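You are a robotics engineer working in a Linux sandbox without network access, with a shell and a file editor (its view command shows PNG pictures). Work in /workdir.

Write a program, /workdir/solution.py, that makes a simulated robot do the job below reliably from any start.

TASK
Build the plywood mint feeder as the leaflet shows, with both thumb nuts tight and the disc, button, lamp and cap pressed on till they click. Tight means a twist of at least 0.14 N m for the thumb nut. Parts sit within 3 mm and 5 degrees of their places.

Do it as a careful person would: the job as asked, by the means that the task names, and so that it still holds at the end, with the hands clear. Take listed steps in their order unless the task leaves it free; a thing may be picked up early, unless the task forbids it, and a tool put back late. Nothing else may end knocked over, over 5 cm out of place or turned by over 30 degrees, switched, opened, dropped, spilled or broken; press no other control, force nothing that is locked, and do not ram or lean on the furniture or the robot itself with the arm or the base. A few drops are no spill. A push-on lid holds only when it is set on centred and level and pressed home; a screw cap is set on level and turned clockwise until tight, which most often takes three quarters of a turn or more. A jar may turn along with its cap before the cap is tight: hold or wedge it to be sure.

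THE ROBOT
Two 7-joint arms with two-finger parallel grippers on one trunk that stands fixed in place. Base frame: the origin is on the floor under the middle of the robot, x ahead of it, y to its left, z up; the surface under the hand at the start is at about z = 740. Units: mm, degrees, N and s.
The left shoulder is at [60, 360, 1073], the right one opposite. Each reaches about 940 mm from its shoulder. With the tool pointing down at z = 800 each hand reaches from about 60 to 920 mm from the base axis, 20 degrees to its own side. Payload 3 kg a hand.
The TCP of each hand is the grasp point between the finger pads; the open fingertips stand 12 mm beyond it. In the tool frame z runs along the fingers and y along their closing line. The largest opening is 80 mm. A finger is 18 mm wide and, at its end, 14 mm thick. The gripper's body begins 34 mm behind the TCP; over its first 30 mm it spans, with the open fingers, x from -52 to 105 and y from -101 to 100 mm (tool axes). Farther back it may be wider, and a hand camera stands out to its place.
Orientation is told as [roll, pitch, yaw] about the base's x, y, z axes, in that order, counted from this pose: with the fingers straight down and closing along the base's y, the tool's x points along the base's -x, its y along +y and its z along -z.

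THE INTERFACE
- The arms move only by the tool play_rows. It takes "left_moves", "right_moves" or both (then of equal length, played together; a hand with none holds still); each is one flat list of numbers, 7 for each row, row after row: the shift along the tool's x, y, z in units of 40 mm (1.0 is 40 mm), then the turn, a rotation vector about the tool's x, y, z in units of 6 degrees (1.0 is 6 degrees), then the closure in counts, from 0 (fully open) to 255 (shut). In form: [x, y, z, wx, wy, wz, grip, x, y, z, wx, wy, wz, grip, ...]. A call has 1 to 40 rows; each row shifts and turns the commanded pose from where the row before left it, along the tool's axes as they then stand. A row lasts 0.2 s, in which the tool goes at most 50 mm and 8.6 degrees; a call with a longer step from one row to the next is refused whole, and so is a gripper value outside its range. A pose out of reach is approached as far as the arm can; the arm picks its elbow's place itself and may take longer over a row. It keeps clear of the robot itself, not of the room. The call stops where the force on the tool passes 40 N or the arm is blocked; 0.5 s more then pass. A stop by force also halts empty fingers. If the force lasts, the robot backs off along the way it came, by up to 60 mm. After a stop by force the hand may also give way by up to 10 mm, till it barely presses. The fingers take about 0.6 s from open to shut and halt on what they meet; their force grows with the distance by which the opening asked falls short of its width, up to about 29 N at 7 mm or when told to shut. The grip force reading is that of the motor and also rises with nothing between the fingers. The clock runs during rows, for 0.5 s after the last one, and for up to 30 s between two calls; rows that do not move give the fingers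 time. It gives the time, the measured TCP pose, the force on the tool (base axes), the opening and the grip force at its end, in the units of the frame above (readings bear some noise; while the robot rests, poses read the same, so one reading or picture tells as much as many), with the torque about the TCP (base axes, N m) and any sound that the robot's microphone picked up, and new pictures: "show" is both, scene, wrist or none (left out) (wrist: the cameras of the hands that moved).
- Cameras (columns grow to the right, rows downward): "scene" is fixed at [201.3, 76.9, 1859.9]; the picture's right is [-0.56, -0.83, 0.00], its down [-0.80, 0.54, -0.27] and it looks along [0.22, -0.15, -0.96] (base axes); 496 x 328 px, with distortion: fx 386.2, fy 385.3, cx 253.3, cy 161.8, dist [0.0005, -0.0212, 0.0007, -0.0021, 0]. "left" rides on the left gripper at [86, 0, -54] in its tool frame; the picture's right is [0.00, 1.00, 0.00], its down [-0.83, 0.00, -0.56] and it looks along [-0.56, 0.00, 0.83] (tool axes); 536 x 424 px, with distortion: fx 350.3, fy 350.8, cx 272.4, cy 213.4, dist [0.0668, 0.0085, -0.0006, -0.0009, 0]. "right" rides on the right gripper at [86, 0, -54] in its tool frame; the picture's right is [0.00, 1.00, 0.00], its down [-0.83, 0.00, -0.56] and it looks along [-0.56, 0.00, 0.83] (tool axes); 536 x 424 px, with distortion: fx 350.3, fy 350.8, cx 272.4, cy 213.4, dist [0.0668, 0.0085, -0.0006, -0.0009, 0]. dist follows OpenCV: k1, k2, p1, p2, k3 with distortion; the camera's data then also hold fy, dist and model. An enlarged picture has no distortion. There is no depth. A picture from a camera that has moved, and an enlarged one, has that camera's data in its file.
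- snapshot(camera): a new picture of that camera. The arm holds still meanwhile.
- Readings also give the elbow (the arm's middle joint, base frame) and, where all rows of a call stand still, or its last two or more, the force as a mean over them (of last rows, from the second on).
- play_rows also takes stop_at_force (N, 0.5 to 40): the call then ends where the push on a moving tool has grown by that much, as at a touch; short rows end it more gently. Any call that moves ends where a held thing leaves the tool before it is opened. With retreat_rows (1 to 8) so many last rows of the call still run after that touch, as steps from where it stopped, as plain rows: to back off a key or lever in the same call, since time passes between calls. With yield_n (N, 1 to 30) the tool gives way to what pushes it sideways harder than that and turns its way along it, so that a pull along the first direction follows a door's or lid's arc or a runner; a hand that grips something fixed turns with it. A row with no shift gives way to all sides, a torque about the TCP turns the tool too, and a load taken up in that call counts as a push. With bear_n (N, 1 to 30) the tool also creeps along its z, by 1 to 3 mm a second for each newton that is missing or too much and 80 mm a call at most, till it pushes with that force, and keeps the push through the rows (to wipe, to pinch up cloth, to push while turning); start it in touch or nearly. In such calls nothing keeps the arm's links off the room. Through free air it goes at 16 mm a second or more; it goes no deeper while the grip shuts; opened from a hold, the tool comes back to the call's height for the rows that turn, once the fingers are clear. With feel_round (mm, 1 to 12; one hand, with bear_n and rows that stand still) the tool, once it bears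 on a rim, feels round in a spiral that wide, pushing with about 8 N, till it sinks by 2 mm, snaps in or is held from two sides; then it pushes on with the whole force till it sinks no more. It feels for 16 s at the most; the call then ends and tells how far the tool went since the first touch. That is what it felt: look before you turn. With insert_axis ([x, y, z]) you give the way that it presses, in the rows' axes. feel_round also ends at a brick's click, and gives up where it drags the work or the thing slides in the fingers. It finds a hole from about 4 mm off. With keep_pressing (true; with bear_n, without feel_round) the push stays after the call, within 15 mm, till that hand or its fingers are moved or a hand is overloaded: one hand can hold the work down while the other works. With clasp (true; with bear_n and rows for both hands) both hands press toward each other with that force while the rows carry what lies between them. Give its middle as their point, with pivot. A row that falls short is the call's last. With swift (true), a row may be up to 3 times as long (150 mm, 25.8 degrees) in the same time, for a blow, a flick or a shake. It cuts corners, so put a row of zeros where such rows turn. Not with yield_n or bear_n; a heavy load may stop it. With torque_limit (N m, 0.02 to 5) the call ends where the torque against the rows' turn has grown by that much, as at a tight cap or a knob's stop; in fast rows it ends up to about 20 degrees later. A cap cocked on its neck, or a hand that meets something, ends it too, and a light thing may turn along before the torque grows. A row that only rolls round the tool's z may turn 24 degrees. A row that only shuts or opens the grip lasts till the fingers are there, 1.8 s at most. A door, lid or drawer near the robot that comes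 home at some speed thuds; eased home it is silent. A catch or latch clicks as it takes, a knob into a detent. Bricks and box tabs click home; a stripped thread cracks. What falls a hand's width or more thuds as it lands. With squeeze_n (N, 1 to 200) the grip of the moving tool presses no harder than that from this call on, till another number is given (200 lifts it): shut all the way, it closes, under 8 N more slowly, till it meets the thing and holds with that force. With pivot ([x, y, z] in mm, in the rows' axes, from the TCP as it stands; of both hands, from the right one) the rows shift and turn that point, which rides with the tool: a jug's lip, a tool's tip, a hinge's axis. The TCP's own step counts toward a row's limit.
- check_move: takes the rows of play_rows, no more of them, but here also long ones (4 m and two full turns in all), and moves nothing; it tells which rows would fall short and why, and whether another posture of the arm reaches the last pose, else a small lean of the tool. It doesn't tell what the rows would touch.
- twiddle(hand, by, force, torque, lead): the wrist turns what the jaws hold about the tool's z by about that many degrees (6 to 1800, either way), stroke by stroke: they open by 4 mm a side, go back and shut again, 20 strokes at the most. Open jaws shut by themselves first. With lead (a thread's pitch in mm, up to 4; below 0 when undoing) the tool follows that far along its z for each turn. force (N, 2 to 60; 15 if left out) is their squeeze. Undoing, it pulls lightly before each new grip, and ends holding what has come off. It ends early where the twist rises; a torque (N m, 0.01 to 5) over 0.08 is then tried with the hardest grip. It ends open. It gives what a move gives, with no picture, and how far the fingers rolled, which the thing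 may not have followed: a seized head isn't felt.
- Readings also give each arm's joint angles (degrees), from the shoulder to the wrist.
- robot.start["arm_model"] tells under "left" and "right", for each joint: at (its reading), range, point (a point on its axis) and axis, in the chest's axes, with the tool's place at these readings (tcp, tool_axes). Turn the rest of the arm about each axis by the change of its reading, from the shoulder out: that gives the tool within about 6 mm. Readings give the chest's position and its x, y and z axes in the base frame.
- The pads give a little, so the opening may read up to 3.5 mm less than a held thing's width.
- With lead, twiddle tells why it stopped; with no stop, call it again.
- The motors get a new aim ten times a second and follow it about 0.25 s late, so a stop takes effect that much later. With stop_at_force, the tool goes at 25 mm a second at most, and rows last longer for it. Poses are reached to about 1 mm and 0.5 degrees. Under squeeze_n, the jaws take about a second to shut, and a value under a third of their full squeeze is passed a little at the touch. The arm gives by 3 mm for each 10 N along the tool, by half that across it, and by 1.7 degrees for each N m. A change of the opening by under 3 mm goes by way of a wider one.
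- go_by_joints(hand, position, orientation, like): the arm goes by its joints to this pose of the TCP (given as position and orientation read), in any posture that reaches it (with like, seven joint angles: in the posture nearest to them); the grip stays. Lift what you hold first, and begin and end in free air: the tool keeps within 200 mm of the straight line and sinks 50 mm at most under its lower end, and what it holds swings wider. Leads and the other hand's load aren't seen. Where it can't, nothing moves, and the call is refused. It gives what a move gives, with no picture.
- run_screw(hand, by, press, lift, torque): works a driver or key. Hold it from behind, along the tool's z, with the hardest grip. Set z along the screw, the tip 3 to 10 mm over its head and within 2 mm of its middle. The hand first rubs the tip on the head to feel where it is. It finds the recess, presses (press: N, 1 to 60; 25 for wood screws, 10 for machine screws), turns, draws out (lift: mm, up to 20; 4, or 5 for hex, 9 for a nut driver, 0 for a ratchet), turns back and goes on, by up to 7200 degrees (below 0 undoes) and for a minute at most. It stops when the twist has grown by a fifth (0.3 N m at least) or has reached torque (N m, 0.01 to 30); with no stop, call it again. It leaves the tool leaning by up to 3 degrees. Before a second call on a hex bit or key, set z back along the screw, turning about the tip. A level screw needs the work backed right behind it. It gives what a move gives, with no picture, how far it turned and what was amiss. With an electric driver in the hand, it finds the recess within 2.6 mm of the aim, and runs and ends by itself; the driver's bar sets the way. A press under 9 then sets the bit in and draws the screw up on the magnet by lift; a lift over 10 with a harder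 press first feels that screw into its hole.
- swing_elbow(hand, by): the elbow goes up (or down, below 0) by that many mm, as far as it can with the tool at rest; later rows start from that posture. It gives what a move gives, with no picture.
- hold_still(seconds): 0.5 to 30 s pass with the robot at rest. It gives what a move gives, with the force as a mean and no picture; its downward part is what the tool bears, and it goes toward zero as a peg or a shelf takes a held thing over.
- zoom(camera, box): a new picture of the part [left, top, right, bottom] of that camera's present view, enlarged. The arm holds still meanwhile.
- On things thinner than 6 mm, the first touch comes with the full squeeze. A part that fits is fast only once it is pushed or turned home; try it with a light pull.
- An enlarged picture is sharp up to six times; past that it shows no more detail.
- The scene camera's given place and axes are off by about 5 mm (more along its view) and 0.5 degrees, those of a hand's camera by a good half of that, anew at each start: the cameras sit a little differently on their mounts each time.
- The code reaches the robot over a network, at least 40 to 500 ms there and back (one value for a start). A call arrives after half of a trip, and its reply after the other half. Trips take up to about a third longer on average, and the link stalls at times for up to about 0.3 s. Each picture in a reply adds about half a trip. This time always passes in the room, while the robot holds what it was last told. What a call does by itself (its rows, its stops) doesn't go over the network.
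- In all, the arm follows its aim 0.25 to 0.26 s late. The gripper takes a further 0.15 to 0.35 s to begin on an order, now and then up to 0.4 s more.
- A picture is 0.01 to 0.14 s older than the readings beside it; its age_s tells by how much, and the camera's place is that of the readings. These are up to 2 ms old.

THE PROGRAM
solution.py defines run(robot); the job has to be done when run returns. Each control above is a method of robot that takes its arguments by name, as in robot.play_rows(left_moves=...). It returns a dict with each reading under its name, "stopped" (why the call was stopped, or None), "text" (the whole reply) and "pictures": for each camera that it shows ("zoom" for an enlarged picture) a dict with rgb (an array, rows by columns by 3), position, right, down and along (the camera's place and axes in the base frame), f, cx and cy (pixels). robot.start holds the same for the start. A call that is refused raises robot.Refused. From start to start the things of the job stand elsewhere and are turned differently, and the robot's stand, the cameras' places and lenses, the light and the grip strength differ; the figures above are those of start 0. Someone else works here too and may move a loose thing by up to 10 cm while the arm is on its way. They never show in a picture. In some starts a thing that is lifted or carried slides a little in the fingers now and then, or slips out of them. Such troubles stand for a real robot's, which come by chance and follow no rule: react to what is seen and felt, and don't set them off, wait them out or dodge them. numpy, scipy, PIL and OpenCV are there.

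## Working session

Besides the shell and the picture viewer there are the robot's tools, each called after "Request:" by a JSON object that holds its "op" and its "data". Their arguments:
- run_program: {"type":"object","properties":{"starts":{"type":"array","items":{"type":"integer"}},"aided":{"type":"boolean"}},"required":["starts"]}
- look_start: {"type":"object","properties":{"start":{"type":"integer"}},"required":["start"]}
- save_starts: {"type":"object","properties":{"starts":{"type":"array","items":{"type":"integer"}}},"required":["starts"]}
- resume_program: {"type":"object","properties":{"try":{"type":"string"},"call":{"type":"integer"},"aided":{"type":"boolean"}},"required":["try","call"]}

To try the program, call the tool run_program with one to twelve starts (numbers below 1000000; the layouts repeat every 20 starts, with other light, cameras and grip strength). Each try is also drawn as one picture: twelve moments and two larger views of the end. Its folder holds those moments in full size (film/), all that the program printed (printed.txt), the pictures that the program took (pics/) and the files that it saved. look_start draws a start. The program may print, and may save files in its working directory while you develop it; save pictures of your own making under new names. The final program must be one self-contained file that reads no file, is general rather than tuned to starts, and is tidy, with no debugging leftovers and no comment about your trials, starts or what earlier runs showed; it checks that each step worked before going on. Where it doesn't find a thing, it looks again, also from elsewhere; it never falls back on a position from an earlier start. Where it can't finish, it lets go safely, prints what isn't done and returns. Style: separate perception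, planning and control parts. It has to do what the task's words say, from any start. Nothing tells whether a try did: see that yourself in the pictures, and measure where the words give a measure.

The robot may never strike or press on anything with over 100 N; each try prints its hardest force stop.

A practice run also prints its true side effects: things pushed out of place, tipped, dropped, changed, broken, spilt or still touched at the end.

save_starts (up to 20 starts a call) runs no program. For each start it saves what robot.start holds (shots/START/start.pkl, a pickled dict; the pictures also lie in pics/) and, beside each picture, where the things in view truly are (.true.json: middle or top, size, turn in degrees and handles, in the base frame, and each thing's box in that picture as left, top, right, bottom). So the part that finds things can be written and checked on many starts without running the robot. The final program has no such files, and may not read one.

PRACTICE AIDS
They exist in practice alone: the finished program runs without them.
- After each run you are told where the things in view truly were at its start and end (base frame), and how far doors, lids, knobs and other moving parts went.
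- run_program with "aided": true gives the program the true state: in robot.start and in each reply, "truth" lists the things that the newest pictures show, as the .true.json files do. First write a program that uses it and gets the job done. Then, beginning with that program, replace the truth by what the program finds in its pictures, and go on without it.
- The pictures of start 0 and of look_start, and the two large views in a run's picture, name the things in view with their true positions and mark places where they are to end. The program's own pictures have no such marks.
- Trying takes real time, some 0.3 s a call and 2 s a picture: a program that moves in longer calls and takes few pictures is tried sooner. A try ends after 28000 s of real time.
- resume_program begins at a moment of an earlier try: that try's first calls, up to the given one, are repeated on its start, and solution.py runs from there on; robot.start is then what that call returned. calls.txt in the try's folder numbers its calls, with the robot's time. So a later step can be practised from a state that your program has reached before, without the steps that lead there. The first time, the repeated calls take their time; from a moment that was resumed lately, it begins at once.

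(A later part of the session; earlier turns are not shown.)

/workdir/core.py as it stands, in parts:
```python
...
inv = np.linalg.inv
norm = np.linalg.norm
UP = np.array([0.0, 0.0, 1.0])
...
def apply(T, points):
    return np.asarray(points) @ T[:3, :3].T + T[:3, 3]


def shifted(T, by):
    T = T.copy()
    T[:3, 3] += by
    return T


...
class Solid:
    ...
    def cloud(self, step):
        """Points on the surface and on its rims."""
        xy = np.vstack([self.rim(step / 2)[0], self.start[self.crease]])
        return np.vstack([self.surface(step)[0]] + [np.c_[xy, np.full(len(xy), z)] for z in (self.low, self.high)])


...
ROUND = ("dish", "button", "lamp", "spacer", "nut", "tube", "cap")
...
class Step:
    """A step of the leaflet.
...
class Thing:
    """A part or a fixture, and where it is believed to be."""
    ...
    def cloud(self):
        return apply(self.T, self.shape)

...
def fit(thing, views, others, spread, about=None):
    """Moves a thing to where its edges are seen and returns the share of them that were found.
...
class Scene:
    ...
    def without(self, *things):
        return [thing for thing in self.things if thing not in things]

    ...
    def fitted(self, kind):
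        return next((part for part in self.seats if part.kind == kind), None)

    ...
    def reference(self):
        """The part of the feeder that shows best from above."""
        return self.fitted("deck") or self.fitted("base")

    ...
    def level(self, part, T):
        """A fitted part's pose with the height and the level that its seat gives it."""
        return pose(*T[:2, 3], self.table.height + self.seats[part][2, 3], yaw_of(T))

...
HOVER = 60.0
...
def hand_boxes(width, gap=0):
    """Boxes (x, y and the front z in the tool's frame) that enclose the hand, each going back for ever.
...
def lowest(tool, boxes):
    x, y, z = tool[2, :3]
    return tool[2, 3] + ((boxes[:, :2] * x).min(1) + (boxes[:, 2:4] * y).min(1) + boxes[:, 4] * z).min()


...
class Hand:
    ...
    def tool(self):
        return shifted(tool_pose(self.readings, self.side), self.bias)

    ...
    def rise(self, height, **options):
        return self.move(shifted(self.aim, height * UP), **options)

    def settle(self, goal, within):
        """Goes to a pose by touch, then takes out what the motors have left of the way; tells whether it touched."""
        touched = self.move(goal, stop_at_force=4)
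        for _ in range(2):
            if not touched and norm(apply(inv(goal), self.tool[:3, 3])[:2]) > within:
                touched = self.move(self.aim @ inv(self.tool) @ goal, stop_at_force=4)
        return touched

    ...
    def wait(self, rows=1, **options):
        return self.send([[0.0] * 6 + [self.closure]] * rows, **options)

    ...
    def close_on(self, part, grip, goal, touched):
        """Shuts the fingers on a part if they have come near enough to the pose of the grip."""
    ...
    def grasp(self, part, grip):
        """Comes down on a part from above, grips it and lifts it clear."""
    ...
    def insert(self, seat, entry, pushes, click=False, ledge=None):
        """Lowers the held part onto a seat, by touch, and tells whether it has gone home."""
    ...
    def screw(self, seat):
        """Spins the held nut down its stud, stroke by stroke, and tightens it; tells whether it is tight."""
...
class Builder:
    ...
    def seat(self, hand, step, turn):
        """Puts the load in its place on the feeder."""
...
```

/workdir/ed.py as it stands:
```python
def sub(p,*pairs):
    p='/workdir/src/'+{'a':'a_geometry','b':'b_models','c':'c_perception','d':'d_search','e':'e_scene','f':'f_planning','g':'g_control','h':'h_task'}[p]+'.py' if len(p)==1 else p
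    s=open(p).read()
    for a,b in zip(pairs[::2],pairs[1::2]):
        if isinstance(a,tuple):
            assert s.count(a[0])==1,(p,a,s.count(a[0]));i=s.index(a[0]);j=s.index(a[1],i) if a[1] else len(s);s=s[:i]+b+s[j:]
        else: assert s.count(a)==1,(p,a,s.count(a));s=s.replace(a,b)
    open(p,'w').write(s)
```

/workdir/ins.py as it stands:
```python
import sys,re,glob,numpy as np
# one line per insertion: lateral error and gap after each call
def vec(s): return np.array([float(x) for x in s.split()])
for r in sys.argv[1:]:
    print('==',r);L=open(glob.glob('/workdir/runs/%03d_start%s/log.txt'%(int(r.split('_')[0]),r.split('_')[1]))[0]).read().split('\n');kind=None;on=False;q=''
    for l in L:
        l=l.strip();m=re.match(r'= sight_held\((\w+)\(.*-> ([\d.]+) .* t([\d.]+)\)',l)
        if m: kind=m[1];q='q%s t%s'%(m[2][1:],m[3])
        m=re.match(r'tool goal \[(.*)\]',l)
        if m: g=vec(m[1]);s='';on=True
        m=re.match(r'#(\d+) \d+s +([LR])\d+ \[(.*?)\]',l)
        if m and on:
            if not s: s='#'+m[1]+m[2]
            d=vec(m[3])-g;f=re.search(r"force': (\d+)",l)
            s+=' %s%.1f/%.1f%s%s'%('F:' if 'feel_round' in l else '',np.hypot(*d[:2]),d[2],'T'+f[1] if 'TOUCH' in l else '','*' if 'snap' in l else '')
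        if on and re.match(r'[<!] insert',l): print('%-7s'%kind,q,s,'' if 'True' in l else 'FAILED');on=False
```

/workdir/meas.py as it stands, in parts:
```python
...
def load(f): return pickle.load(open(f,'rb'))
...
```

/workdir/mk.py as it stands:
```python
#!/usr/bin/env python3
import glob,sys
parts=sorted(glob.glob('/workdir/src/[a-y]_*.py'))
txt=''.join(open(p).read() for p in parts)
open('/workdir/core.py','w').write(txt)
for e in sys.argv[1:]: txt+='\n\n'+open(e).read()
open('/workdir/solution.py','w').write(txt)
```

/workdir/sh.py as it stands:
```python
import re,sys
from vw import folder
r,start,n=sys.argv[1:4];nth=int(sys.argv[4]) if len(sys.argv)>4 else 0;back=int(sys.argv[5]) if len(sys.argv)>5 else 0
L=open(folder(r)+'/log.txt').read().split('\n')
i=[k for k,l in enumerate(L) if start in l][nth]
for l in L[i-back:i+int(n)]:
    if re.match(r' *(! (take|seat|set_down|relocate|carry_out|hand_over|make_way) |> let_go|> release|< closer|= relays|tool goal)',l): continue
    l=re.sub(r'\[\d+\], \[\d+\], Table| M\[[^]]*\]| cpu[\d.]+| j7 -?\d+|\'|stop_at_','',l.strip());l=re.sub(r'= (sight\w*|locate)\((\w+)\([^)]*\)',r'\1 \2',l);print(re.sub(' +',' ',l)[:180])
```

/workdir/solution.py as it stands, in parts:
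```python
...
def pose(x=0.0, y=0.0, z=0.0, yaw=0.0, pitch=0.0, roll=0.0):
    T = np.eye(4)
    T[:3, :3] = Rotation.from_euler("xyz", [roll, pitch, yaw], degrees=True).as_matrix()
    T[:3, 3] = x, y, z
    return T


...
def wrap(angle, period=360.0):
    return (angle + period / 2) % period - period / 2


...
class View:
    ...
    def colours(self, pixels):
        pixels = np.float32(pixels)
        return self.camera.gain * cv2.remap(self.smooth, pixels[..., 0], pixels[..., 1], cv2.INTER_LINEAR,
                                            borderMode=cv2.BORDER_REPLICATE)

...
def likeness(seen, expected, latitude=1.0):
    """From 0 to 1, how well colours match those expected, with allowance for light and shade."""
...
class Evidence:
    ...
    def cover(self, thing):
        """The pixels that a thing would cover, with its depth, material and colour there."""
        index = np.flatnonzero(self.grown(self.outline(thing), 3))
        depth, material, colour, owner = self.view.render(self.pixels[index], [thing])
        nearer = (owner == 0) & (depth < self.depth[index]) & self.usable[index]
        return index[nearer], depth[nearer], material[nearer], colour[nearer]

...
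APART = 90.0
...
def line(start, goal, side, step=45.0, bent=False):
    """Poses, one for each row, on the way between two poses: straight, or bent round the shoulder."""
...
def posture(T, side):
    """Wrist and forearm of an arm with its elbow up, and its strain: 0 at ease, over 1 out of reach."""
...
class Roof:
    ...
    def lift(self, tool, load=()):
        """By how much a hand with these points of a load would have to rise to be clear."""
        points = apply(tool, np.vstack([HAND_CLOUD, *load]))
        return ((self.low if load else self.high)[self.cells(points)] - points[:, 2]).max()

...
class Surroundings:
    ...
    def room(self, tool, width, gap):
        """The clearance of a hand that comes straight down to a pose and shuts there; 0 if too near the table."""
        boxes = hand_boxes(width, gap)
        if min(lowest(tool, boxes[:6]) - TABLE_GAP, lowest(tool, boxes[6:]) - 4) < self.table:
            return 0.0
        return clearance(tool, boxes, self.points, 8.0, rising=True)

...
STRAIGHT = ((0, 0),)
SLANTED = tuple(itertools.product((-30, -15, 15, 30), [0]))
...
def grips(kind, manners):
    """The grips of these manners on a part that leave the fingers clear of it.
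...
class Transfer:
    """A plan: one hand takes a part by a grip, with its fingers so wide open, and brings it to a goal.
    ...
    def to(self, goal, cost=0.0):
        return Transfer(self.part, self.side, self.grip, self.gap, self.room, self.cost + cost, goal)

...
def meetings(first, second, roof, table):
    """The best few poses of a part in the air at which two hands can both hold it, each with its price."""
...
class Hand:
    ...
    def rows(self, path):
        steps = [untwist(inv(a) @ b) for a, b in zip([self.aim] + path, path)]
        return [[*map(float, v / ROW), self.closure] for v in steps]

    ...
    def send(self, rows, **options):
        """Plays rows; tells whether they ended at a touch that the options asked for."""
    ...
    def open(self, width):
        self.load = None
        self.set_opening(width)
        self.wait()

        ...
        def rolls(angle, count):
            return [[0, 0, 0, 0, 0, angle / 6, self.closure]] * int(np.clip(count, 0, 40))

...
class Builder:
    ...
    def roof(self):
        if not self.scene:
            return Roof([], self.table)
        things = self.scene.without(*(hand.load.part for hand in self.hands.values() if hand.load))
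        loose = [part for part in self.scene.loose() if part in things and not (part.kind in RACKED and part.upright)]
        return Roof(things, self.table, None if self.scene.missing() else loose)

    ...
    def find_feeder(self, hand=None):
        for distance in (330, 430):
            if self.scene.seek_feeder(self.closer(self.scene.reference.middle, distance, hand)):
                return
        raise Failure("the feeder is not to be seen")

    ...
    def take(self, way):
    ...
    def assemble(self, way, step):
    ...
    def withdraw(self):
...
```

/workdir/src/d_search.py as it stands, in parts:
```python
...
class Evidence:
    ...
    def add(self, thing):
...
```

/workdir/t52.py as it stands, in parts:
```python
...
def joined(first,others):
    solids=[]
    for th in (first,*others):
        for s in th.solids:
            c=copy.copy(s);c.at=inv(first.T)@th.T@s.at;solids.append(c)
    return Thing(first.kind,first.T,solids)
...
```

```bash
cd /workdir; cat > e9.py <<'E'
from ed import sub
sub('a','import contextlib\n','import contextlib\nimport copy\n')
sub('b','''Step("servo", (0, 0, 53), "plate", 27),''','''Step("servo", (0, 0, 53), "plate", 27, pushes=(6,)),''',
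'''def hand_model(tool, width):''','''def joined(things):
    """One rigid thing made of several, with the kind and the pose of the first."""
    solids = []
    for thing in things:
        for solid in map(copy.copy, thing.solids):
            solid.at = inv(things[0].T) @ thing.T @ solid.at
            solids.append(solid)
    return Thing(things[0].kind, things[0].T, solids)


def hand_model(tool, width):''')
sub('e','''        seen = Thing(self.reference.kind, self.level(self.reference, self.reference.T))
        if fit(seen, [view], self.without(self.reference), (1.5, 1.5, 0.3, 0, 0, 1)) < least:
''','''        parts = [self.reference]
        if self.fitted("plate") and not self.fitted("servo"):
            parts += [part for part in self.seats if part.kind in ("wall", "brace", "plate")]
        seen = joined(parts)
        seen.T = self.level(self.reference, seen.T)
        if fit(seen, [view], self.without(*parts), (1.5, 1.5, 0.3, 0, 0, 1)) < least:
''')
sub('g','''TWISTS = (0.22, 0.185, 0.16)
''','''TWISTS = (0.22, 0.185, 0.16)
# The force with which the hand feels round for a hole, and the places tried one by one where that is too much.
FEELING = 8
PECKS = [(0, 0)] * 3 + [(0.7 * np.cos(angle), 0.7 * np.sin(angle)) for angle in np.radians([0, 180, 60, 240, 120, 300])]
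''',
('''    def grasp(self, part, grip):''','''        self.close_on(part, grip, goal, touched)'''),'''    def grasp(self, part, grip, table):
        """Comes down on a part from above, grips it and lifts it clear."""
        goal = part.T @ grip.T
        within = 1 if grip.depth < 10 else 0.6
        spare = lowest(goal, hand_boxes(grip.width)[:6]) - table - 0.7
        height = np.clip(part.cloud[:, 2].max() + 17 - goal[2, 3], 0, HOVER - 20)
        touched = self.settle(shifted(goal, height * UP), 1.0)
        for _ in range(3):
            if not touched and not -within < goal[2, 3] - self.tool[2, 3] < min(within, spare):
                touched = self.rise(goal[2, 3] - self.tool[2, 3] + 0.3 * (spare < within), step=2, stop_at_force=5)
''',
('''    def insert(self, seat''','''    def screw(self'''),'''    def insert(self, seat, entry, pushes, click=False, ledge=None):
        """Lowers the held part onto a seat, by touch, and tells whether it has gone home.

        A part that catches is lined up again.  After that it feels round for the hole if it may be pushed hard
        enough for that, and is otherwise tried a little to each side.
        """
        goal = seat @ inv(self.load.T)
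        feeling = pushes[0] == FEELING
        self.sounds = ""

        def gap():
            return self.tool[2, 3] - goal[2, 3]

        def home():
            return "snap" in self.sounds if click else gap() < 1.2

        def askew():
            points = apply(self.load.T, [(0, 0, 0)]) if self.load.part.kind in ROUND else self.load.cloud
            return norm((apply(self.tool, points) - apply(goal, points))[:, :2], axis=1).max()

        def peck(level, aside):
            if not self.settle(shifted(goal, (level + 2.5) * UP + seat[:3, :2] @ aside), 0.5):
                self.rise(-gap() - 3, step=2, stop_at_force=4)

        def push(force):
            if not home():
                self.rise(-max(gap(), 0) - 1.5 - 0.35 * force, step=2 if gap() > 4 else 1, stop_at_force=force)

        for aside in PECKS[:3] if feeling else PECKS:
            peck(entry, aside)
            if not entry - 1.6 < gap() < entry + 3 or feeling and askew() < 0.5:
                break
        for along in (0, 0.7, -0.7, 1.4, -1.4):
            if ledge and abs(gap() - ledge) < 3:
                peck(ledge + 0.5, (along, 0))
        for force in pushes:
            push(force)
            if feeling and force == FEELING and not home() and np.clip(0.45 * entry, 2.5, 4.5) < gap() < entry + 3:
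                self.wait(2, bear_n=FEELING, feel_round=2.5)
                push(4)
        return home() if click else gap() < np.clip(0.45 * entry, 2.2, 4.5)

''')
sub('h','hand.grasp(part, way.grip)','hand.grasp(part, way.grip, self.table)')
E
python3 e9.py; python3 mk.py dev.py; python3 sh.py 27_109 'left arm does not reach' 14 0 22 | cut -c1-170; python3 ins.py $(ls runs | grep -E '^02[4-7]' | sed -E 's/^0([0-9]+)_start/\1_/') 2>&1 > o1.txt; grep -E "^(button|lamp|servo)" o1.txt | awk '{n=0; for(i=5;i<=NF;i++) if($i ~ /T4/) n++; if(n>1 || /T6|T8/) print}' | cut -c1-150 | head -30
```

```text
#346 727s R2 [470.4 5.2 898.9] F[0. 0.2 0.3] w12.5 {force: 4}
#347 732s R24 [471.8 6.4 857.4] F[ 0. -0.7 0.4] w12.5 {force: 4} TOUCH
< insert True
#348 734s R1 [472.1 5.9 857.5] F[-0.5 0.1 -0.4] w20.6
#349 736s R6 [472.6 5.6 917.3] F[-0.9 0.5 -0.1] w20.6
= sight_feeder(view95, 0.50) -> True deck(530.4 27.5 831.8 y-94.4 t0.0) belief-truth [ 0.42 0.49 -0.58] yaw -0.4
sight_fitted spacer, view95) -> True (472.6 5.9 837.7 y-154.4 t0.0) belief-truth [ 1.59 -0.09 0.2 ] yaw -72.4
> attempt(step:spacer)
#351 742s R23 [ 338.9 -640.9 1051.1] F[0.1 0.4 0.5] w79.8
> take(way[spacer left w13 gap25 room1.8 c7.8 lean30 (585.3 -2.8 837.8 y25.6 t0.0)])
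#353 750s L32 [420.8 -9.5 898.8] F[-0.5 0. 0.9] w25.2
#354 754s L5 [422.4 -11.4 825. ] F[-0.7 0.7 -0.4] w25.2 {force: 7}
sight spacer, view96, 110) -> True (425.3 -11.3 740.0 y-74.3 t0.0) belief-truth [ 0.32 -0.28 0.5 ] yaw 14.7
> grasp(spacer(425.3 -11.3 740.0 y-74.3 t0.0), Grip)
#356 757s L3 [420.8 -9.6 781.3] F[ 0.6 -0.5 0. ] w25.2 {force: 4}
#357 760s L10 [421. -10.1 764.6] F[-0.4 -0.5 -0.9] w25.2 {force: 5}
#358 761s L1 [420.7 -10. 764.7] F[0.4 0.2 0. ] w11.9
#359 763s L3 [421. -9.5 794.8] F[-0.3 0.9 -0.1] w11.9 {force: 12}
> seat(left, step:spacer, 120.00)
#360 766s L19 [531.9 -10.4 911.1] F[-1.2 -0.7 1.4] w12.0 left hand out of reach, approached as far as the arm can: row 14 (row 14: joint 1 at its end (1 is at the shoulde
#361 767s L7 [533.6 -9.2 912.5] F[ 0.5 0.6 -0.4] w12.0 left hand out of reach, approached as far as the arm can: row 2 (row 2: joint 1 at its end (1 is at the shoulder); 
! attempt Setback the left arm does not reach its goal
> set_down(left, (425.3 -11.3 740.0 y-74.3 t0.0))
#362 771s L13 [421.1 -10.3 889.1] F[-0.1 0. 0. ] w11.9
#363 774s L5 [419.6 -10.7 820.7] F[-0.6 0.4 0.4] w11.9 {force: 7}
sight_held spacer, view97, False) -> 0.86 (422.5 -11.6 795.5 y-73.9 t0.7) belief-truth [-0.48 0.55 -2.04] yaw 16.1
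> insert((425.3 -11.3 740.0 y-74.3 t0.0), 12, [1])
#365 777s L3 [423.1 -11.2 779.8] F[-0.5 0.5 0.4] w11.9 {force: 4}
#366 778s L1 [422.6 -10.5 780. ] F[ 1.3 -0.2 0.1] w11.9 {force: 4}
#367 780s L10 [422.5 -10.6 763.7] F[0. 0.4 0.2] w11.9 {force: 4}
< insert True
servo   q.76 t0.2 #212R 0.3/30.0 0.4/25.6T4 0.7/-0.0T8 
lamp    q.78 t1.4 #261R 0.7/14.6 0.7/14.3 0.8/14.5 1.3/1.8T4 1.3/1.8T6 
servo   q.81 t0.7 #212R 0.7/30.0 0.7/29.7 0.9/28.9 0.4/26.7T4 0.4/0.0T8 
servo   q.82 t0.6 #231R 2.0/30.7 1.5/29.1 0.1/30.1 2.1/27.2T4 0.5/28.3 1.6/0.3T4 
lamp    q.92 t1.3 #291R 2.1/18.4 0.3/20.7 0.5/18.7T4 0.9/1.3T6* 
servo   q.80 t0.9 #228L 1.1/28.8 0.1/29.6 0.8/26.8T4 1.0/29.2 0.7/29.2 0.6/29.8 0.7/0.2T4 
servo   q.75 t0.5 #202R 0.5/29.4 0.7/1.3T4 0.2/1.0T8 
lamp    q.61 t0.3 #249R 0.7/13.8 1.1/14.6 0.6/14.6 0.3/7.7T4 0.3/7.7T6 FAILED
lamp    q.70 t11.7 #217R 0.3/13.8 0.2/14.8 0.4/5.1T4 0.3/4.7T6 FAILED
servo   q.82 t1.2 #168R 0.9/29.8 0.5/29.6 0.6/29.5 0.6/26.3T4 0.9/29.1 0.6/29.2 0.9/30.6 0.5/26.5T4 0.7/29.1 0.7/29.2 1.4/29.8 0.9/26.3T4 1.1/25.3T8 F
servo   q.59 t12.3 #188R 0.8/29.9 0.3/28.9 1.1/18.2T4 1.2/17.1T8 F:2.3/16.1 2.8/16.4T4 2.6/16.4T12 FAILED
servo   q.60 t0.5 #199R 0.4/29.2 0.5/18.1T4 1.0/17.1T8 F:2.4/16.2 1.9/16.3T4 2.1/16.4T12 FAILED
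servo   q.61 t0.2 #214R 0.7/29.3 0.3/29.1 1.0/17.1T4 0.9/16.6T8 F:2.0/15.8 2.4/16.6T4 2.2/16.1T12 FAILED
servo   q.52 t0.3 #224R 0.8/15.9T4 0.7/15.8T6 FAILED
servo   q.37 t10.9 #244L 0.8/29.6 0.8/29.8 0.6/29.2 0.4/10.4T4 1.1/10.5T8 F:3.2/9.4 2.8/9.3T4 2.0/9.2T12 FAILED
servo   q.78 t15.1 #256L 0.7/29.1 0.8/30.3 0.8/28.3 0.1/21.5T4 0.7/21.8T8 F:8.2/9.8 7.6/9.6T4 7.8/9.7T12 FAILED
servo   q.75 t0.1 #268L 0.1/29.7 0.6/21.5T4 1.1/21.7T8 F:7.0/10.3 7.3/10.0T4 7.0/10.0T12 FAILED
servo   q.77 t0.4 #278L 0.2/29.0 0.0/21.5T4 0.7/21.5T8 F:6.6/10.1 6.5/9.9T4 6.1/9.9T12 FAILED
servo   q.80 t0.3 #194R 1.0/29.2 0.2/29.0 1.4/27.2T4 1.0/28.8 0.1/29.9 0.4/25.5T4 0.8/0.1T8 
servo   q.78 t0.5 #252R 1.9/29.1 0.9/29.6 0.6/29.1 1.6/6.2T4 1.7/6.0T8 F:1.3/5.3 1.8/5.4T4 2.8/5.3T12 FAILED
lamp    q.79 t0.5 #319R 1.8/22.2 0.8/20.4 0.8/20.5 2.1/18.1T4 0.9/20.3 0.8/20.2 0.2/20.3 1.2/0.4T4* 
```

```bash
cd /workdir; python3 - <<'E'
from ed import sub
sub('b','"plate", 27, pushes=(6,))','"plate", 27, pushes=(6, 8))')
E
cat src/a_geometry.py | sed -n '20,98p;146,200p'; sed -n 1,96p src/c_perception.py
```

```text
# ======================================================================================

inv = np.linalg.inv
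norm = np.linalg.norm
UP = np.array([0.0, 0.0, 1.0])


def pose(x=0.0, y=0.0, z=0.0, yaw=0.0, pitch=0.0, roll=0.0):
    T = np.eye(4)
    T[:3, :3] = Rotation.from_euler("xyz", [roll, pitch, yaw], degrees=True).as_matrix()
    T[:3, 3] = x, y, z
    return T


def frame(origin, axes):
    T = np.eye(4)
    T[:3, :3] = Rotation.from_matrix(axes).as_matrix()
    T[:3, 3] = origin
    return T


def twist(v):
    """The pose made of a shift and a rotation vector."""
    T = np.eye(4)
    T[:3, :3] = Rotation.from_rotvec(v[3:6], degrees=True).as_matrix()
    T[:3, 3] = v[:3]
    return T


def untwist(T):
    return np.r_[T[:3, 3], Rotation.from_matrix(T[:3, :3]).as_rotvec(degrees=True)]


def apply(T, points):
    return np.asarray(points) @ T[:3, :3].T + T[:3, 3]


def shifted(T, by):
    T = T.copy()
    T[:3, 3] += by
    return T


def unit(v):
    return v / np.maximum(norm(v, axis=-1, keepdims=True), 1e-9)


def wrap(angle, period=360.0):
    return (angle + period / 2) % period - period / 2


def yaw_of(T):
    return np.degrees(np.arctan2(T[1, 0], T[0, 0]))


def tilt_of(T):
    return np.degrees(np.arccos(np.clip(T[2, 2], -1, 1)))


def circle(diameter, x=0.0, y=0.0):
    n = int(np.clip(9 * np.sqrt(diameter / 2), 12, 64))
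    a = np.arange(n) * 2 * np.pi / n
    r = diameter / 2 * (1 + (np.pi / n) ** 2 / 3)
    return np.c_[x + r * np.cos(a), y + r * np.sin(a)]


def box(length, width, x=0.0, y=0.0, corner=0.0):
    points = []
    for k, (sx, sy) in enumerate([(1, 1), (-1, 1), (-1, -1), (1, -1)]):
        for a in np.radians(90 * k + (np.arange(5) * 22.5 if corner else np.zeros(1))):
            points.append([x + sx * (length / 2 - corner) + corner * np.cos(a),
                           y + sy * (width / 2 - corner) + corner * np.sin(a)])
    return np.array(points)


def mirrored(half):
    """The outline whose right half, from the bottom to the top, is given."""
    half = np.array(half, float)
    return np.vstack([half, half[::-1] * [-1, 1]])
        wall = np.searchsorted(ends, s)
        return self.start[wall] + self.along[wall] * (s - ends[wall] + self.length[wall])[:, None], wall

    def edges(self, eye, step):
        """Points and directions of the edges and outlines that face an eye."""
        facing = ((eye[:2] - self.start) * self.normal).sum(1) > 0
        xy, wall = self.rim(step)
        points, directions = [], []
        for z, open_to_eye in ((self.low, eye[2] < self.low), (self.high, eye[2] > self.high)):
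            keep = facing[wall] | open_to_eye
            points.append(np.c_[xy, np.full(len(xy), z)][keep])
            directions.append(np.c_[self.along[wall], np.zeros(len(xy))][keep])
        upright = self.start[(facing != facing[self.before]) | (facing & self.crease)]
        for z in np.arange(self.low + step / 2, self.high - step / 4, step):
            points.append(np.c_[upright, np.full(len(upright), z)])
            directions.append(np.tile(UP, (len(upright), 1)))
        return np.vstack(points), np.vstack(directions)

    def surface(self, step):
        """Points all over the surface, their normals, and whether they lie on a side."""
        low, high = self.bounds
        xs, ys, zs = (np.linspace(a, b, 2 * max(1, round((b - a) / step)) + 1)[1::2] for a, b in zip(low, high))
        grid = np.array(list(itertools.product(xs, ys)))
        grid = grid[self.holds(np.c_[grid, np.full(len(grid), zs[0])])]
        xy, wall = self.rim(step)
        points = [np.c_[grid, np.full(len(grid), z)] for z in (self.low, self.high)]
        normals = [np.tile(sign * UP, (len(grid), 1)) for sign in (-1, 1)]
        points += [np.c_[xy, np.full(len(xy), z)] for z in zs]
        normals += [np.c_[self.normal[wall], np.zeros(len(xy))]] * len(zs)
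        points = np.vstack(points)
        return points, np.vstack(normals), np.arange(len(points)) >= 2 * len(grid)

    def areas(self, side):
        """The share of the surface that each point of the surface stands for."""
        face = (self.start * self.normal).sum(1) @ self.length
        return np.where(side, self.length.sum() * (self.high - self.low) / max(side.sum(), 1), face / max((~side).sum(), 1))

    def holds(self, points):
        offset = points[:, None, :2] - self.start
        run = self.along * self.length[:, None]
        spans = (offset[..., 1] > 0) != (offset[..., 1] > run[:, 1])
        crossings = spans & (((offset * self.normal).sum(2) < 0) == (run[:, 1] > 0))
        return (crossings.sum(1) % 2 == 1) & (points[:, 2] > self.low) & (points[:, 2] < self.high)

    def cloud(self, step):
        """Points on the surface and on its rims."""
        xy = np.vstack([self.rim(step / 2)[0], self.start[self.crease]])
        return np.vstack([self.surface(step)[0]] + [np.c_[xy, np.full(len(xy), z)] for z in (self.low, self.high)])


# ======================================================================================
# Perception: pictures, edge fitting and camera calibration
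# ======================================================================================

DOWN = np.diag([-1.0, 1.0, -1.0, 1.0])
MOUNT = np.array([86.0, 0.0, -54.0])
ALBEDO = np.array([colour for colour, _ in COLOURS.values()], np.float32)
UPRIGHT = np.array([share for _, share in COLOURS.values()], np.float32)


def shaded(material, level):
    """The colours of surfaces whose normals point upward by so much."""
    return ALBEDO[material] * (UPRIGHT[material] + (1 - UPRIGHT[material]) * np.clip(level, 0, 1))[..., None]


def tool_pose(reply, side):
    roll, pitch, yaw = reply[side + "_orientation"]
    return pose(*reply[side + "_position"], yaw, pitch, roll) @ DOWN


def picture_pose(picture):
    return frame(picture["position"], np.c_[picture["right"], picture["down"], picture["along"]])


class Camera:
    """A hand camera: its mount as told, and what calibration adds to it."""

    def __init__(self, start, side):
        self.lens = start["pictures"][side]
        tool = tool_pose(start, side)
        seen = inv(tool) @ picture_pose(self.lens)
        self.mount = frame(MOUNT, seen[:3, :3])
        self.offset = tool[:3, :3] @ (seen[:3, 3] - self.mount[:3, 3])
        self.error = np.zeros(6)
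        self.gain = np.ones(3)


class View:
    """A picture without distortion, together with the hand that took it."""

    def __init__(self, picture, camera, width):
        self.camera, self.width = camera, width
        self.focus = np.array([picture["f"], picture.get("fy", picture["f"])])
        self.centre = np.array([picture["cx"], picture["cy"]])
        self.raw = np.float32(picture["rgb"])
        self.size = np.array(self.raw.shape[1::-1])
        if "dist" in picture:
            dist, corner = np.array(picture["dist"]), norm(self.size / 2 / self.focus)
            given = np.vstack([np.c_[np.diag(self.focus), self.centre], UP])
            self.focus = self.focus * max(1, 1 + 0.8 * dist[0] * corner ** 2 + 0.8 * dist[1] * corner ** 4)
            wanted = np.vstack([np.c_[np.diag(self.focus), self.centre], UP])
            maps = cv2.initUndistortRectifyMap(given, dist, None, wanted, tuple(self.size), cv2.CV_32FC1)
            self.raw = cv2.remap(self.raw, *maps, cv2.INTER_CUBIC, borderMode=cv2.BORDER_REPLICATE)
        self.smooth = cv2.GaussianBlur(self.raw, (0, 0), 0.8)
        self.told = shifted(picture_pose(picture), -camera.offset)
        self.tool = self.told @ inv(camera.mount)

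    @property
    def T(self):
        return self.told @ twist(self.camera.error)

    def project(self, points):
        local = apply(inv(self.T), points)
        return local[..., :2] / np.maximum(local[..., 2:], 1e-3) * self.focus + self.centre

    def rays(self, pixels):
        """Rays of unit depth."""
        return np.c_[(pixels - self.centre) / self.focus, np.ones(len(pixels))] @ self.T[:3, :3].T

    def inside(self, pixels, margin=0.0):
        return ((pixels >= margin) & (pixels <= self.size - 1 - margin)).all(-1)

    def colours(self, pixels):
        pixels = np.float32(pixels)
        return self.camera.gain * cv2.remap(self.smooth, pixels[..., 0], pixels[..., 1], cv2.INTER_LINEAR,
                                            borderMode=cv2.BORDER_REPLICATE)

    def render(self, pixels, things):
        """Depth, material, colour and index of the thing that the models show at these pixels."""
        eye, rays = self.T[:3, 3], self.rays(pixels)
        depth = np.full(len(rays), 1e4)
        material = np.zeros(len(rays), int)
        level = np.ones(len(rays))
        owner = np.full(len(rays), -1)
        directions = unit(rays)
        for k, thing in enumerate([*things, hand_model(self.tool, self.width)]):
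            to = thing.T[:3, 3] - eye
            near = np.flatnonzero(to @ to - (directions @ to) ** 2 < thing.radius ** 2)
            for solid in thing.solids if len(near) else ():
                T = thing.T @ solid.at
                index, far, normal, side = solid.cast(apply(inv(T), eye), rays[near] @ T[:3, :3], depth[near])
                index = near[index]
                depth[index], owner[index], level[index] = far, k, normal @ T[2, :3]
                material[index] = np.where(side, MATERIAL[solid.side], MATERIAL[solid.face])
```

```bash
cd /workdir; sed -n '1,/^class Finding/p' src/d_search.py; python3 mk.py; awk 'length>120{print FILENAME": "FNR": "length}' src/*.py; python3 - <<'E'
import ast,re,collections
s=open('/workdir/solution.py').read();t=ast.parse(s)
names=set()
for n in ast.walk(t):
    if isinstance(n,(ast.FunctionDef,ast.ClassDef)): names.add(n.name)
    if isinstance(n,ast.Name) and isinstance(n.ctx,ast.Store): names.add(n.id)
    if isinstance(n,ast.Attribute) and isinstance(n.ctx,ast.Store): names.add(n.attr)
    if isinstance(n,ast.alias): names.add((n.asname or n.name).split('.')[0])
loads=collections.Counter([n.id for n in ast.walk(t) if isinstance(n,ast.Name) and isinstance(n.ctx,ast.Load)]+[n.attr for n in ast.walk(t) if isinstance(n,ast.Attribute) and isinstance(n.ctx,ast.Load)])
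print('unused',[n for n in names if not loads[n]])
for f in ast.walk(t):
    if isinstance(f,ast.FunctionDef):
        L={n.id for n in ast.walk(f) if isinstance(n,ast.Name) and isinstance(n.ctx,ast.Load)}
        S={n.id for n in ast.walk(f) if isinstance(n,ast.Name) and isinstance(n.ctx,ast.Store)}|{a.arg for a in f.args.args}
        if S-L-{'_','self'}: print(f.name,S-L-{'_','self'})
import builtins
A={a.arg for f in ast.walk(t) if isinstance(f,(ast.FunctionDef,ast.Lambda)) for a in f.args.args+[x for x in (f.args.vararg,f.args.kwarg) if x]}|{h.name for h in ast.walk(t) if isinstance(h,ast.ExceptHandler)}
print('undefined',{n.id for n in ast.walk(t) if isinstance(n,ast.Name)}-names-A-set(dir(builtins)))
E
```

```text
# ======================================================================================
# Perception: finding things by colour and shape
# ======================================================================================


def likeness(seen, expected, latitude=1.0):
    """From 0 to 1, how well colours match those expected, with allowance for light and shade."""
    power = np.einsum("...i,...i", expected, expected)
    product = np.einsum("...i,...i", seen, expected)
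    light = np.maximum(product / power, 0.05)
    hue = (np.einsum("...i,...i", seen, seen) - product ** 2 / power) / (4 + 0.05 * light * np.sqrt(power)) ** 2
    return 1 / (1 + (hue / (2.5 * latitude) + (np.log(light) / 0.5) ** 2) ** 2)


def balance(camera, views):
    """Sets a camera's gains so that the commonest colour, which is the table's, reads as in the models."""
    pixels = np.vstack([view.smooth[::6, ::6].reshape(-1, 3) for view in views]) + 0.1
    commonest = max(pixels[::len(pixels) // 60], key=lambda colour: likeness(pixels, colour).sum())
    typical = np.median(pixels[likeness(pixels, commonest) > 0.5], axis=0)
    camera.gain = np.float32(ALBEDO[MATERIAL["table"]] / typical)


class Table:
    """The height and the outline of the table, and the patches of it that were seen bare."""

    CELL = 5.0

    def __init__(self, views, height):
        self.height = height
        x, y = np.meshgrid(np.arange(0, 1200, self.CELL), np.arange(-1000, 1000, self.CELL), indexing="ij")
        self.cells = np.stack([x, y, np.full(x.shape, height)], -1)
        bare = np.zeros(x.shape, bool)
        for view in views:
            pixels = view.project(self.cells)
            bare |= view.inside(pixels) & (likeness(view.colours(pixels), ALBEDO[MATERIAL["table"]]) > 0.7)
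        _, labels = cv2.connectedComponents(cv2.erode(np.uint8(bare), np.ones((3, 3))))
        largest = labels == np.bincount(labels[labels > 0]).argmax()
        self.sides = ConvexHull(self.cells[largest][:, :2]).equations - [0, 0, 1.5 * self.CELL]
        self.space = cv2.distanceTransform(np.uint8(bare), cv2.DIST_L2, 5) * self.CELL

    def holds(self, points, margin=0.0):
        return (points[:, :2] @ self.sides[:, :2].T + self.sides[:, 2]).max(1) < -margin


class Evidence:
    """A view at half size, and how far the things known so far explain it.

    Leniency, from 0 to 1, is how far a pixel that nothing explains speaks for a thing of another colour.
    """

    # How far a pixel of any colour counts as explained: beyond the table, on print or a rim, and through a hole.
    BEYOND, BLURRED, THROUGH = 0.6, 0.8, 0.93

    def __init__(self, view, things, table, leniency=0.0):
        self.view, self.leniency = view, leniency
        self.size = (view.size + 1) // 2
        self.pixels = 2.0 * np.stack(np.meshgrid(*map(np.arange, self.size)), -1).reshape(-1, 2)
        everywhere = np.arange(len(self.pixels))
        self.depth, self.material, self.colour, owner = view.render(self.pixels, things)
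        self.usable = ~self.grown(self.material == MATERIAL["hand"], 7)
        beyond = ~table.holds(self.meet(everywhere, table.height), 3) & (owner < 0)
        self.excused = np.select([beyond, self.material == MATERIAL["paper"]], [self.BEYOND, self.BLURRED])
        for k, thing in enumerate(things):
            if thing.kind in STANDS:
                self.excused[self.outline(thing) & (owner != k)] = self.THROUGH
        seen = (view.smooth[::2, ::2] * view.camera.gain).reshape(-1, 3)
        light = (seen.sum(1) / self.colour.sum(1))[self.usable & ~beyond]
        self.seen = seen / np.float32(np.median(light) if len(light) else 1)
        self.known = np.zeros(len(self.pixels), np.float32)
        self.explain(everywhere)

    def grown(self, mask, by):
        return cv2.dilate(np.uint8(mask).reshape(self.size[::-1]), np.ones((by, by))).ravel() > 0

    def meet(self, index, height):
        """Where the rays of some pixels come down to a height."""
        rays, eye = self.view.rays(self.pixels[index]), self.view.T[:3, 3]
        return eye + rays * ((height - eye[2]) / np.minimum(rays[:, 2], -0.05))[:, None]

    def outline(self, thing):
        corners = np.int32(np.clip(self.view.project(thing.cloud) / 2 + 0.5, -9999, 9999))
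        return cv2.fillConvexPoly(np.zeros(self.size[::-1], np.uint8), cv2.convexHull(corners), 1).ravel() > 0

    def explain(self, index):
        """Rates from 0 to 1 how well the models account for the colours of some pixels."""
        seen, colour = self.seen[index], self.colour[index]
        beside = np.take(self.colour, index + np.outer([1, -1], [1, self.size[0]]).reshape(4, 1), 0, mode="clip")
        doubtful = (abs(beside - colour).sum(2) > 60).any(0)
        doubtful |= (self.material[index] == MATERIAL["shade"]) & (seen.sum(1) < 150)
        latitude = np.where(self.material[index] == MATERIAL["table"], 0.3, 1)
        shadow = likeness(seen, 0.65 * colour, latitude) * np.where(self.material[index] == MATERIAL["grey"], 0.6, 0.9)
        excused = np.maximum(self.excused[index], np.where(doubtful, self.BLURRED, 0.25))
        self.known[index] = np.max([likeness(seen, colour, latitude), shadow, excused], axis=0)

    def cover(self, thing):
        """The pixels that a thing would cover, with its depth, material and colour there."""
        index = np.flatnonzero(self.grown(self.outline(thing), 3))
        depth, material, colour, owner = self.view.render(self.pixels[index], [thing])
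        nearer = (owner == 0) & (depth < self.depth[index]) & self.usable[index]
        return index[nearer], depth[nearer], material[nearer], colour[nearer]

    def gain(self, thing):
        """By how many pixels a thing would explain the view better, and how many it would cover, but for wood on wood."""
        index, _, material, colour = self.cover(thing)
        like = np.maximum(likeness(self.seen[index], colour), self.leniency * (1 - self.known[index]))
        telling = (material != MATERIAL["wood"]) | (self.material[index] != material)
        telling |= likeness(self.colour[index], colour) < 0.8
        return np.array([(like - self.known[index])[telling].sum(), telling.sum()])

    def add(self, thing):
        index, depth, material, colour = self.cover(thing)
        outline = self.outline(thing)
        self.excused[outline & (thing.kind in STANDS)] = self.THROUGH
        self.depth[index], self.material[index], self.colour[index] = depth, material, colour
        if thing.kind in KIT:
            self.excused[index] = self.BLURRED * (material == MATERIAL["paper"])
        self.explain(np.flatnonzero(self.grown(outline, 5)))


class Figure:
    """Coloured points that stand for a kind of thing.

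    Given a way in which it rests, the figure has its lowest point at height 0; else it has its middle there.
    """

    def __init__(self, kind, rest=None):
        free = rest is None
        thing = Thing(kind, np.eye(4) if free else rest)
        cloud, middle = thing.cloud, thing.middle
        self.kind, self.bulk = kind, thing.bulk
        self.T = shifted(thing.T, -np.r_[middle[:2], middle[2] if free else cloud[:, 2].min()])
        self.radius = norm(np.ptp(cloud, axis=0)[:2 + free]) / 2
        samples = []
        for solid in thing.solids:
            points, normals, side = solid.surface(max(np.sqrt(len(cloud)) / 6, 2.5))
            T = self.T @ solid.at
            material = np.where(side, MATERIAL[solid.side], MATERIAL[solid.face])
            samples.append(np.c_[apply(T, points), normals @ T[:3, :3].T, solid.areas(side), material])
        samples = np.vstack(samples)
        outside = samples[:, :3] + 0.4 * samples[:, 3:6]
        hidden = np.any([solid.holds(apply(inv(self.T @ solid.at), outside)) for solid in thing.solids], axis=0)
        samples = np.float32(np.random.default_rng(0).permutation(samples[~hidden & (free | (samples[:, 5] > -0.3))]))
        self.points, self.normals, self.areas = samples[:, :3], samples[:, 3:6], samples[:, 6]
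        self.materials = samples[:, 7].astype(int)
        self.colours = shaded(self.materials, self.normals[:, 2])

    def score(self, positions, turns, evidence, count):
        """For each position and rotation, how much better the figure would explain the views."""
        points, normals, areas = self.points[:count], self.normals[:count], self.areas[:count]
        turns = np.float32(turns.as_matrix())
        colours = shaded(self.materials[:count], turns[:, 2] @ normals.T)
        gain, covered = np.zeros((2, len(positions)))
        for e in evidence:
            view, T = e.view, np.float32(e.view.T)
            margin = -self.radius * view.focus[0] / norm(positions - T[:3, 3], axis=1)
            rows = np.flatnonzero(view.inside(view.project(positions), margin[:, None]))
            if not len(rows):
                continue
            to_view = turns[rows].transpose(0, 2, 1) @ T[:3, :3]
            local = points @ to_view + np.float32(apply(inv(T), positions[rows]))[:, None]
            depth = np.maximum(local[..., 2], 20)
            u, v = (np.rint((local[..., k] / depth * view.focus[k] + view.centre[k]) / 2).astype(int) for k in (0, 1))
            inside = (u >= 0) & (u < e.size[0]) & (v >= 0) & (v < e.size[1])
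            index = (v * e.size[0] + u) * inside
            size = np.maximum(-np.einsum("...i,...i", normals @ to_view, local), 0) * areas / depth ** 3
            size *= (inside & e.usable[index] & (depth < e.depth[index] + 3)) * view.focus[0] ** 2 / 4
            known = e.known[index]
            like = np.maximum(likeness(e.seen[index], colours[rows]), max(self.kind == "leaflet", e.leniency) * (1 - known))
            gain[rows] += (size * (like - known)).sum(1)
            covered[rows] += size.sum(1)
        scale = self.areas.sum() / areas.sum()
        return gain * scale / np.sqrt(covered * scale + self.bulk / 8)

    def rate(self, places, evidence, count):
        """The scores of rows of x, y, z and yaw."""
        return self.score(places[:, :3], Rotation.from_euler("z", places[:, 3:], degrees=True), evidence, count)

    def seeds(self, e, heights, chance):
        """Places that put a point of the figure on an unexplained pixel of its colour."""
        weight = self.areas * (0.3 + np.maximum(self.normals[:, 2], 0))
        _, patch = cv2.connectedComponents(np.uint8((e.known < 0.5) & e.usable).reshape(e.size[::-1]))
        patch = patch.ravel()
        share = (patch > 0) / np.sqrt(np.bincount(patch)[patch] + self.bulk / 8) + 1e-12
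        index = chance.choice(len(patch), min(20 * np.count_nonzero(patch), 20000), p=share / share.sum())
        point = chance.choice(len(weight), len(index), p=weight / weight.sum())
        match = (likeness(e.seen[index], self.colours[point]) > 0.7) | (chance.random(len(index)) < e.leniency / 4)
        index, offset = index[match], self.points[point[match]]
        z, yaw = chance.choice(heights, len(index)), chance.uniform(-180, 180, len(index))
        turned = (offset[:, 0] + 1j * offset[:, 1]) * np.exp(1j * np.radians(yaw))
        return np.c_[e.meet(index, z + offset[:, 2])[:, :2] - np.c_[turned.real, turned.imag], z, yaw]

    def search(self, evidence, heights, allowed):
        """The best few places of the figure among those allowed, as pairs of a score and a thing."""
        chance = np.random.default_rng(0)
        places = np.vstack([self.seeds(e, heights, chance) for e in evidence])
        places = chance.permutation(places[allowed(places)])[:2500]
        scores = self.rate(places, evidence, 60) if len(places) else np.zeros(1)
        wander = np.array([3 + self.radius / 12, 3 + self.radius / 12, 0, 6 + 300 / self.radius])
        found = []
        wanted = 8 if self.radius < 20 else 5
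        for _ in range(9 + wanted):
            least = 0.3 * max((score for score, _ in found), default=0)
            if scores.max() <= least or sum(score > least for score, _ in found) >= wanted:
                break
            best = places[scores.argmax()]
            apart = norm(places[:, :3] - best[:3], axis=1) / (8 + self.radius / 4) + abs(wrap(places[:, 3] - best[3])) / 150
            share = 1.0
            while share > 0.15:
                tries = best + np.vstack([np.zeros(4), share * wander * chance.normal(size=(40, 4))])
                merit = self.rate(tries, evidence, 1200 if self.radius > 150 else 250)
                share *= 0.95 if merit.max() > max(merit[0], 0) * 1.01 + 0.1 else 0.55
                best, score = tries[merit.argmax()], max(merit.max(), 0)
            thing = Thing(self.kind, pose(*best) @ self.T)
            if self.radius < 50:
                gain, covered = sum(e.gain(thing) for e in evidence)
                score = max(gain, 0) / np.sqrt(covered + self.bulk / 8)
            scores[apart < (1 if score else 2.2)] = -np.inf
            found += [(score, thing)] if score else []
        return found

    def climb(self, thing, evidence, floor):
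        """The best pose, turned any way and not below a floor, that small steps from that of a thing lead to."""
        chance = np.random.default_rng(0)
        T = thing.T @ inv(self.T)
        position, turn = T[:3, 3], Rotation.from_matrix(T[:3, :3])
        wander = np.repeat([2 + self.radius / 20, 4 + 200 / self.radius], 3)
        share = 1.0
        while share > 0.12:
            steps = np.vstack([np.zeros(6), share * wander * chance.normal(size=(70, 6))])
            positions, turns = position + steps[:, :3], Rotation.from_rotvec(steps[:, 3:], degrees=True) * turn
            positions[:, 2] = np.maximum(positions[:, 2], floor - (turns.as_matrix()[:, 2] @ self.points.T).min(1))
            merit = self.score(positions, turns, evidence, 500)
            share *= 0.97 if merit.max() > max(merit[0], 0) * 1.005 + 0.05 else 0.6
            position, turn = positions[merit.argmax()], turns[merit.argmax()]
        return Thing(self.kind, frame(position, turn.as_matrix()) @ self.T)

    def turned_about(self, point, evidence):
        """The thing with its middle at a point, in the few unlike ways in which it best fits there."""
        turns = Rotation.random(1500, random_state=0)
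        scores = self.score(np.tile(point, (len(turns), 1)), turns, evidence, 150)
        found = []
        for k in np.argsort(-scores)[:60]:
            thing = Thing(self.kind, frame(point, turns[k].as_matrix()) @ self.T)
            if len(found) < 4 and all(angle_between(thing, other) > 45 for other in found):
                found.append(thing)
        return found


def angle_between(a, b):
    """By how much two poses of a thing are turned against each other, as far as that shows."""
    if a.kind in ROUND:
        return np.degrees(np.arccos(np.clip(a.T[:3, 2] @ b.T[:3, 2], -1, 1)))
    turns = (0, 180) if a.kind in TWO_FOLD else (0,)
    return min(norm(untwist(inv(a.T) @ b.T @ pose(yaw=turn))[3:]) for turn in turns)


def plainest(thing):
    """Of the poses that leave a thing looking the same, one with its top up and, if it is round, its x level."""
    T = thing.T
    if thing.kind in REVERSIBLE and T[2, 2] < 0:
        T = T @ pose(z=REVERSIBLE[thing.kind], roll=180)
    if thing.kind in ROUND:
        T = T @ pose(yaw=-np.degrees(np.arctan2(T[2, 0], T[2, 1])))
    return T


def same_pose(a, b):
    """Whether two poses of a thing are so alike that one edge fit serves for both."""
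    return angle_between(a, b) < 25 and norm(a.T[:3, 3] - b.T[:3, 3]) < 4 + a.radius / 6


def floors(kind, upright, table):
    """The heights at which a thing rests on the table or on its stand."""
    if not upright or kind not in STANDS:
        return table.height + np.zeros(1)
    return table.height + np.array([0, STANDS[kind]] if kind in RISERS else [STANDS[kind]])


class Finding:
src/a_geometry.py: 181: 124
src/d_search.py: 105: 122
src/d_search.py: 170: 124
src/d_search.py: 208: 124
src/f_planning.py: 35: 121
src/f_planning.py: 291: 124
src/f_planning.py: 415: 121
src/f_planning.py: 417: 136
src/f_planning.py: 426: 133
src/f_planning.py: 439: 126
src/f_planning.py: 495: 122
src/g_control.py: 109: 122
src/g_control.py: 292: 126
unused ['__init__', '_']
undefined set()
```

```bash
cd /workdir; grep -l "< screw False" runs/02*/log.txt; cat > e10.py <<'E'
from ed import sub
sub('a','''        face = (self.start * self.normal).sum(1) @ self.length
        return np.where(side, self.length.sum() * (self.high - self.low) / max(side.sum(), 1), face / max((~side).sum(), 1))
''','''        faces = (self.start * self.normal).sum(1) @ self.length
        sides = self.length.sum() * (self.high - self.low)
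        return np.where(side, sides / max(side.sum(), 1), faces / max((~side).sum(), 1))
''')
sub('d','''        """By how many pixels a thing would explain the view better, and how many it would cover, but for wood on wood."""''',
'''        """By how many pixels a thing would explain the view better, and how many it would cover.

        Wood on wood tells nothing and is left out.
        """''',
'''            like = np.maximum(likeness(e.seen[index], colours[rows]), max(self.kind == "leaflet", e.leniency) * (1 - known))
''','''            leniency = max(self.kind == "leaflet", e.leniency)
            like = np.maximum(likeness(e.seen[index], colours[rows]), leniency * (1 - known))
''','''            apart = norm(places[:, :3] - best[:3], axis=1) / (8 + self.radius / 4) + abs(wrap(places[:, 3] - best[3])) / 150
''','''            apart = norm(places[:, :3] - best[:3], axis=1) / (8 + self.radius / 4)
            apart += abs(wrap(places[:, 3] - best[3])) / 150
''')
sub('f','''    length = np.hypot(abs(np.log(last / first)) * max(abs(first), abs(last)), b[2] - a[2]) if bent else norm((b - a)[:3])
''','''    length = norm((b - a)[:3])
    if bent:
        length = np.hypot(abs(np.log(last / first)) * max(abs(first), abs(last)), b[2] - a[2])
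''','''    "battery": [*[((0, y, 6), [0], 26, 0) for y in (-12, 0, 15)], ((0, 0, 6), [90], 48, 2), ((0, 0, 8.7), [None], 17.5, 2)],
''','''    "battery": [*[((0, y, 6), [0], 26, 0) for y in (-12, 0, 15)], ((0, 0, 6), [90], 48, 2),
                ((0, 0, 8.7), [None], 17.5, 2)],
''',('''        if all((T @ tool)[2, 2] < 0.1''','''    return sorted(found, key=lambda meeting'''),'''        hands = {side: T @ tool for side, tool in tools.items()}
        if all(hand[2, 2] < 0.1 for hand in hands.values()):
            strain = max(posture(hand @ pose(z=-back), side)[2] for side, hand in hands.items() for back in (0, APART))
            if strain < 1 and all(roof.lift(hand) < 0 for hand in hands.values()):
                lean = sum(hand[2, 2] + 1 for hand in hands.values())
                found.append((2 * strain + (abs(yaw) + abs(roll)) / 50 + lean, T))
''','''               for grip in grips(part.kind, STRAIGHT) + grips(part.kind, SLANTED) for gap in [sorted(grip.gaps)[len(grip.gaps) // 2]]
''','''               for grip in grips(part.kind, STRAIGHT) + grips(part.kind, SLANTED)
               for gap in [sorted(grip.gaps)[len(grip.gaps) // 2]]
''','''            found += [Transfer(part, second.side, second.grip, second.gap, first.room, cost + price, second.goal, first.to(T))
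                      for price, T in meetings(first, second, roof, table)]
''','''            for price, T in meetings(first, second, roof, table):
                found.append(Transfer(part, second.side, second.grip, second.gap, first.room, cost + price,
                                      second.goal, first.to(T)))
''','''    """Places on the bare table in reach of one of these hands, well away from everything, the nearest to a part first."""''',
'''    """Places on the bare table in reach of one of these hands and well away from everything, the nearest first."""''',
'''def any_takings(part, around):
''','''def any_takings(part, around):
    """The ways to take a part by ever more awkward grips, till one of them has ample room."""
''')
sub('g','''        return self.send(self.rows([T for a, b in zip(goals, goals[1:]) for T in line(a, b, self.side, step)]), **options)
''','''        path = [T for a, b in zip(goals, goals[1:]) for T in line(a, b, self.side, step)]
        return self.send(self.rows(path), **options)
''','''            if self.send(rolls(1.5, 30), torque_limit=limit) and self.send(rolls(1, 15), torque_limit=max(0.8 * limit, 0.15)):
''','''            reached = self.send(rolls(1.5, 30), torque_limit=limit)
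            if reached and self.send(rolls(1, 15), torque_limit=max(0.8 * limit, 0.15)):
''')
sub('h','''        self.flaws = []
''','''        self.slack = set()
''','''        if step.end == "screw" and not hand.screw(part.T):
            self.flaws.append("a thumb nut has not come tight")
''','''        if step.end == "screw":
            self.slack.add(part)
            if hand.screw(part.T):
                self.slack.remove(part)
''','''        flaws = " and ".join(builder.flaws)
        print(f"The feeder is put together, but {flaws}." if flaws else "The feeder is built.")
''','''        print("The feeder is put together, but a thumb nut is not tight." if builder.slack else "The feeder is built.")
''','''    """Takes the steps of the leaflet, and takes up afresh any that goes wrong."""
''','''    """Takes the steps of the leaflet, and takes up afresh any that goes wrong.

    It keeps in mind the transfers that were spoilt by a mishap, the nuts that are on but still slack,
    the parts that will stay within reach as the feeder grows, and whether it has just found no way on.
    """
''','''    def take(self, way):
''','''    def take(self, way):
        """Checks a part's place from above and picks it up; returns the hand that holds it."""
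''','''    def assemble(self, way, step):
''','''    def assemble(self, way, step):
        """Takes a part, fits it, lets it go and checks that it shows in its place."""
''','''    def find_feeder(self, hand=None):
''','''    def find_feeder(self, hand=None):
        """Looks for the feeder from ever farther off."""
''','''    def withdraw(self):
''','''    def withdraw(self):
        """Frees both hands and takes them clear."""
''')
E
python3 e10.py; python3 mk.py; awk 'length>120{print FILENAME": "FNR": "length}' src/*.py; python3 t19.py 21 25 2>&1 | tail -8 | cut -c1-250; wc solution.py
```

```text
runs/021_start54/log.txt
21 5s board l c8.0 r8.0 l15; [servo]; RELOC servo r c9.0 r8.0 l30->[ 480. -520.]; NO button
25 8s board l c4.9 r6.4 l0; brace l c6.4 r7.3 l15; [lamp]; RELOC lamp r c8.8 r5.6 l30->[ 480. -430.]; [spacer]; RELOC spacer r c2.5 r3.6 l0->[ 660. -250.]
  2636  15984 127619 solution.py
```

```bash
cd /workdir; cp -r src bak/src_028; python3 mk.py; cp solution.py bak/solution_028.py; grep -c "_D\.\|pickle" solution.py
```

```text
0
```

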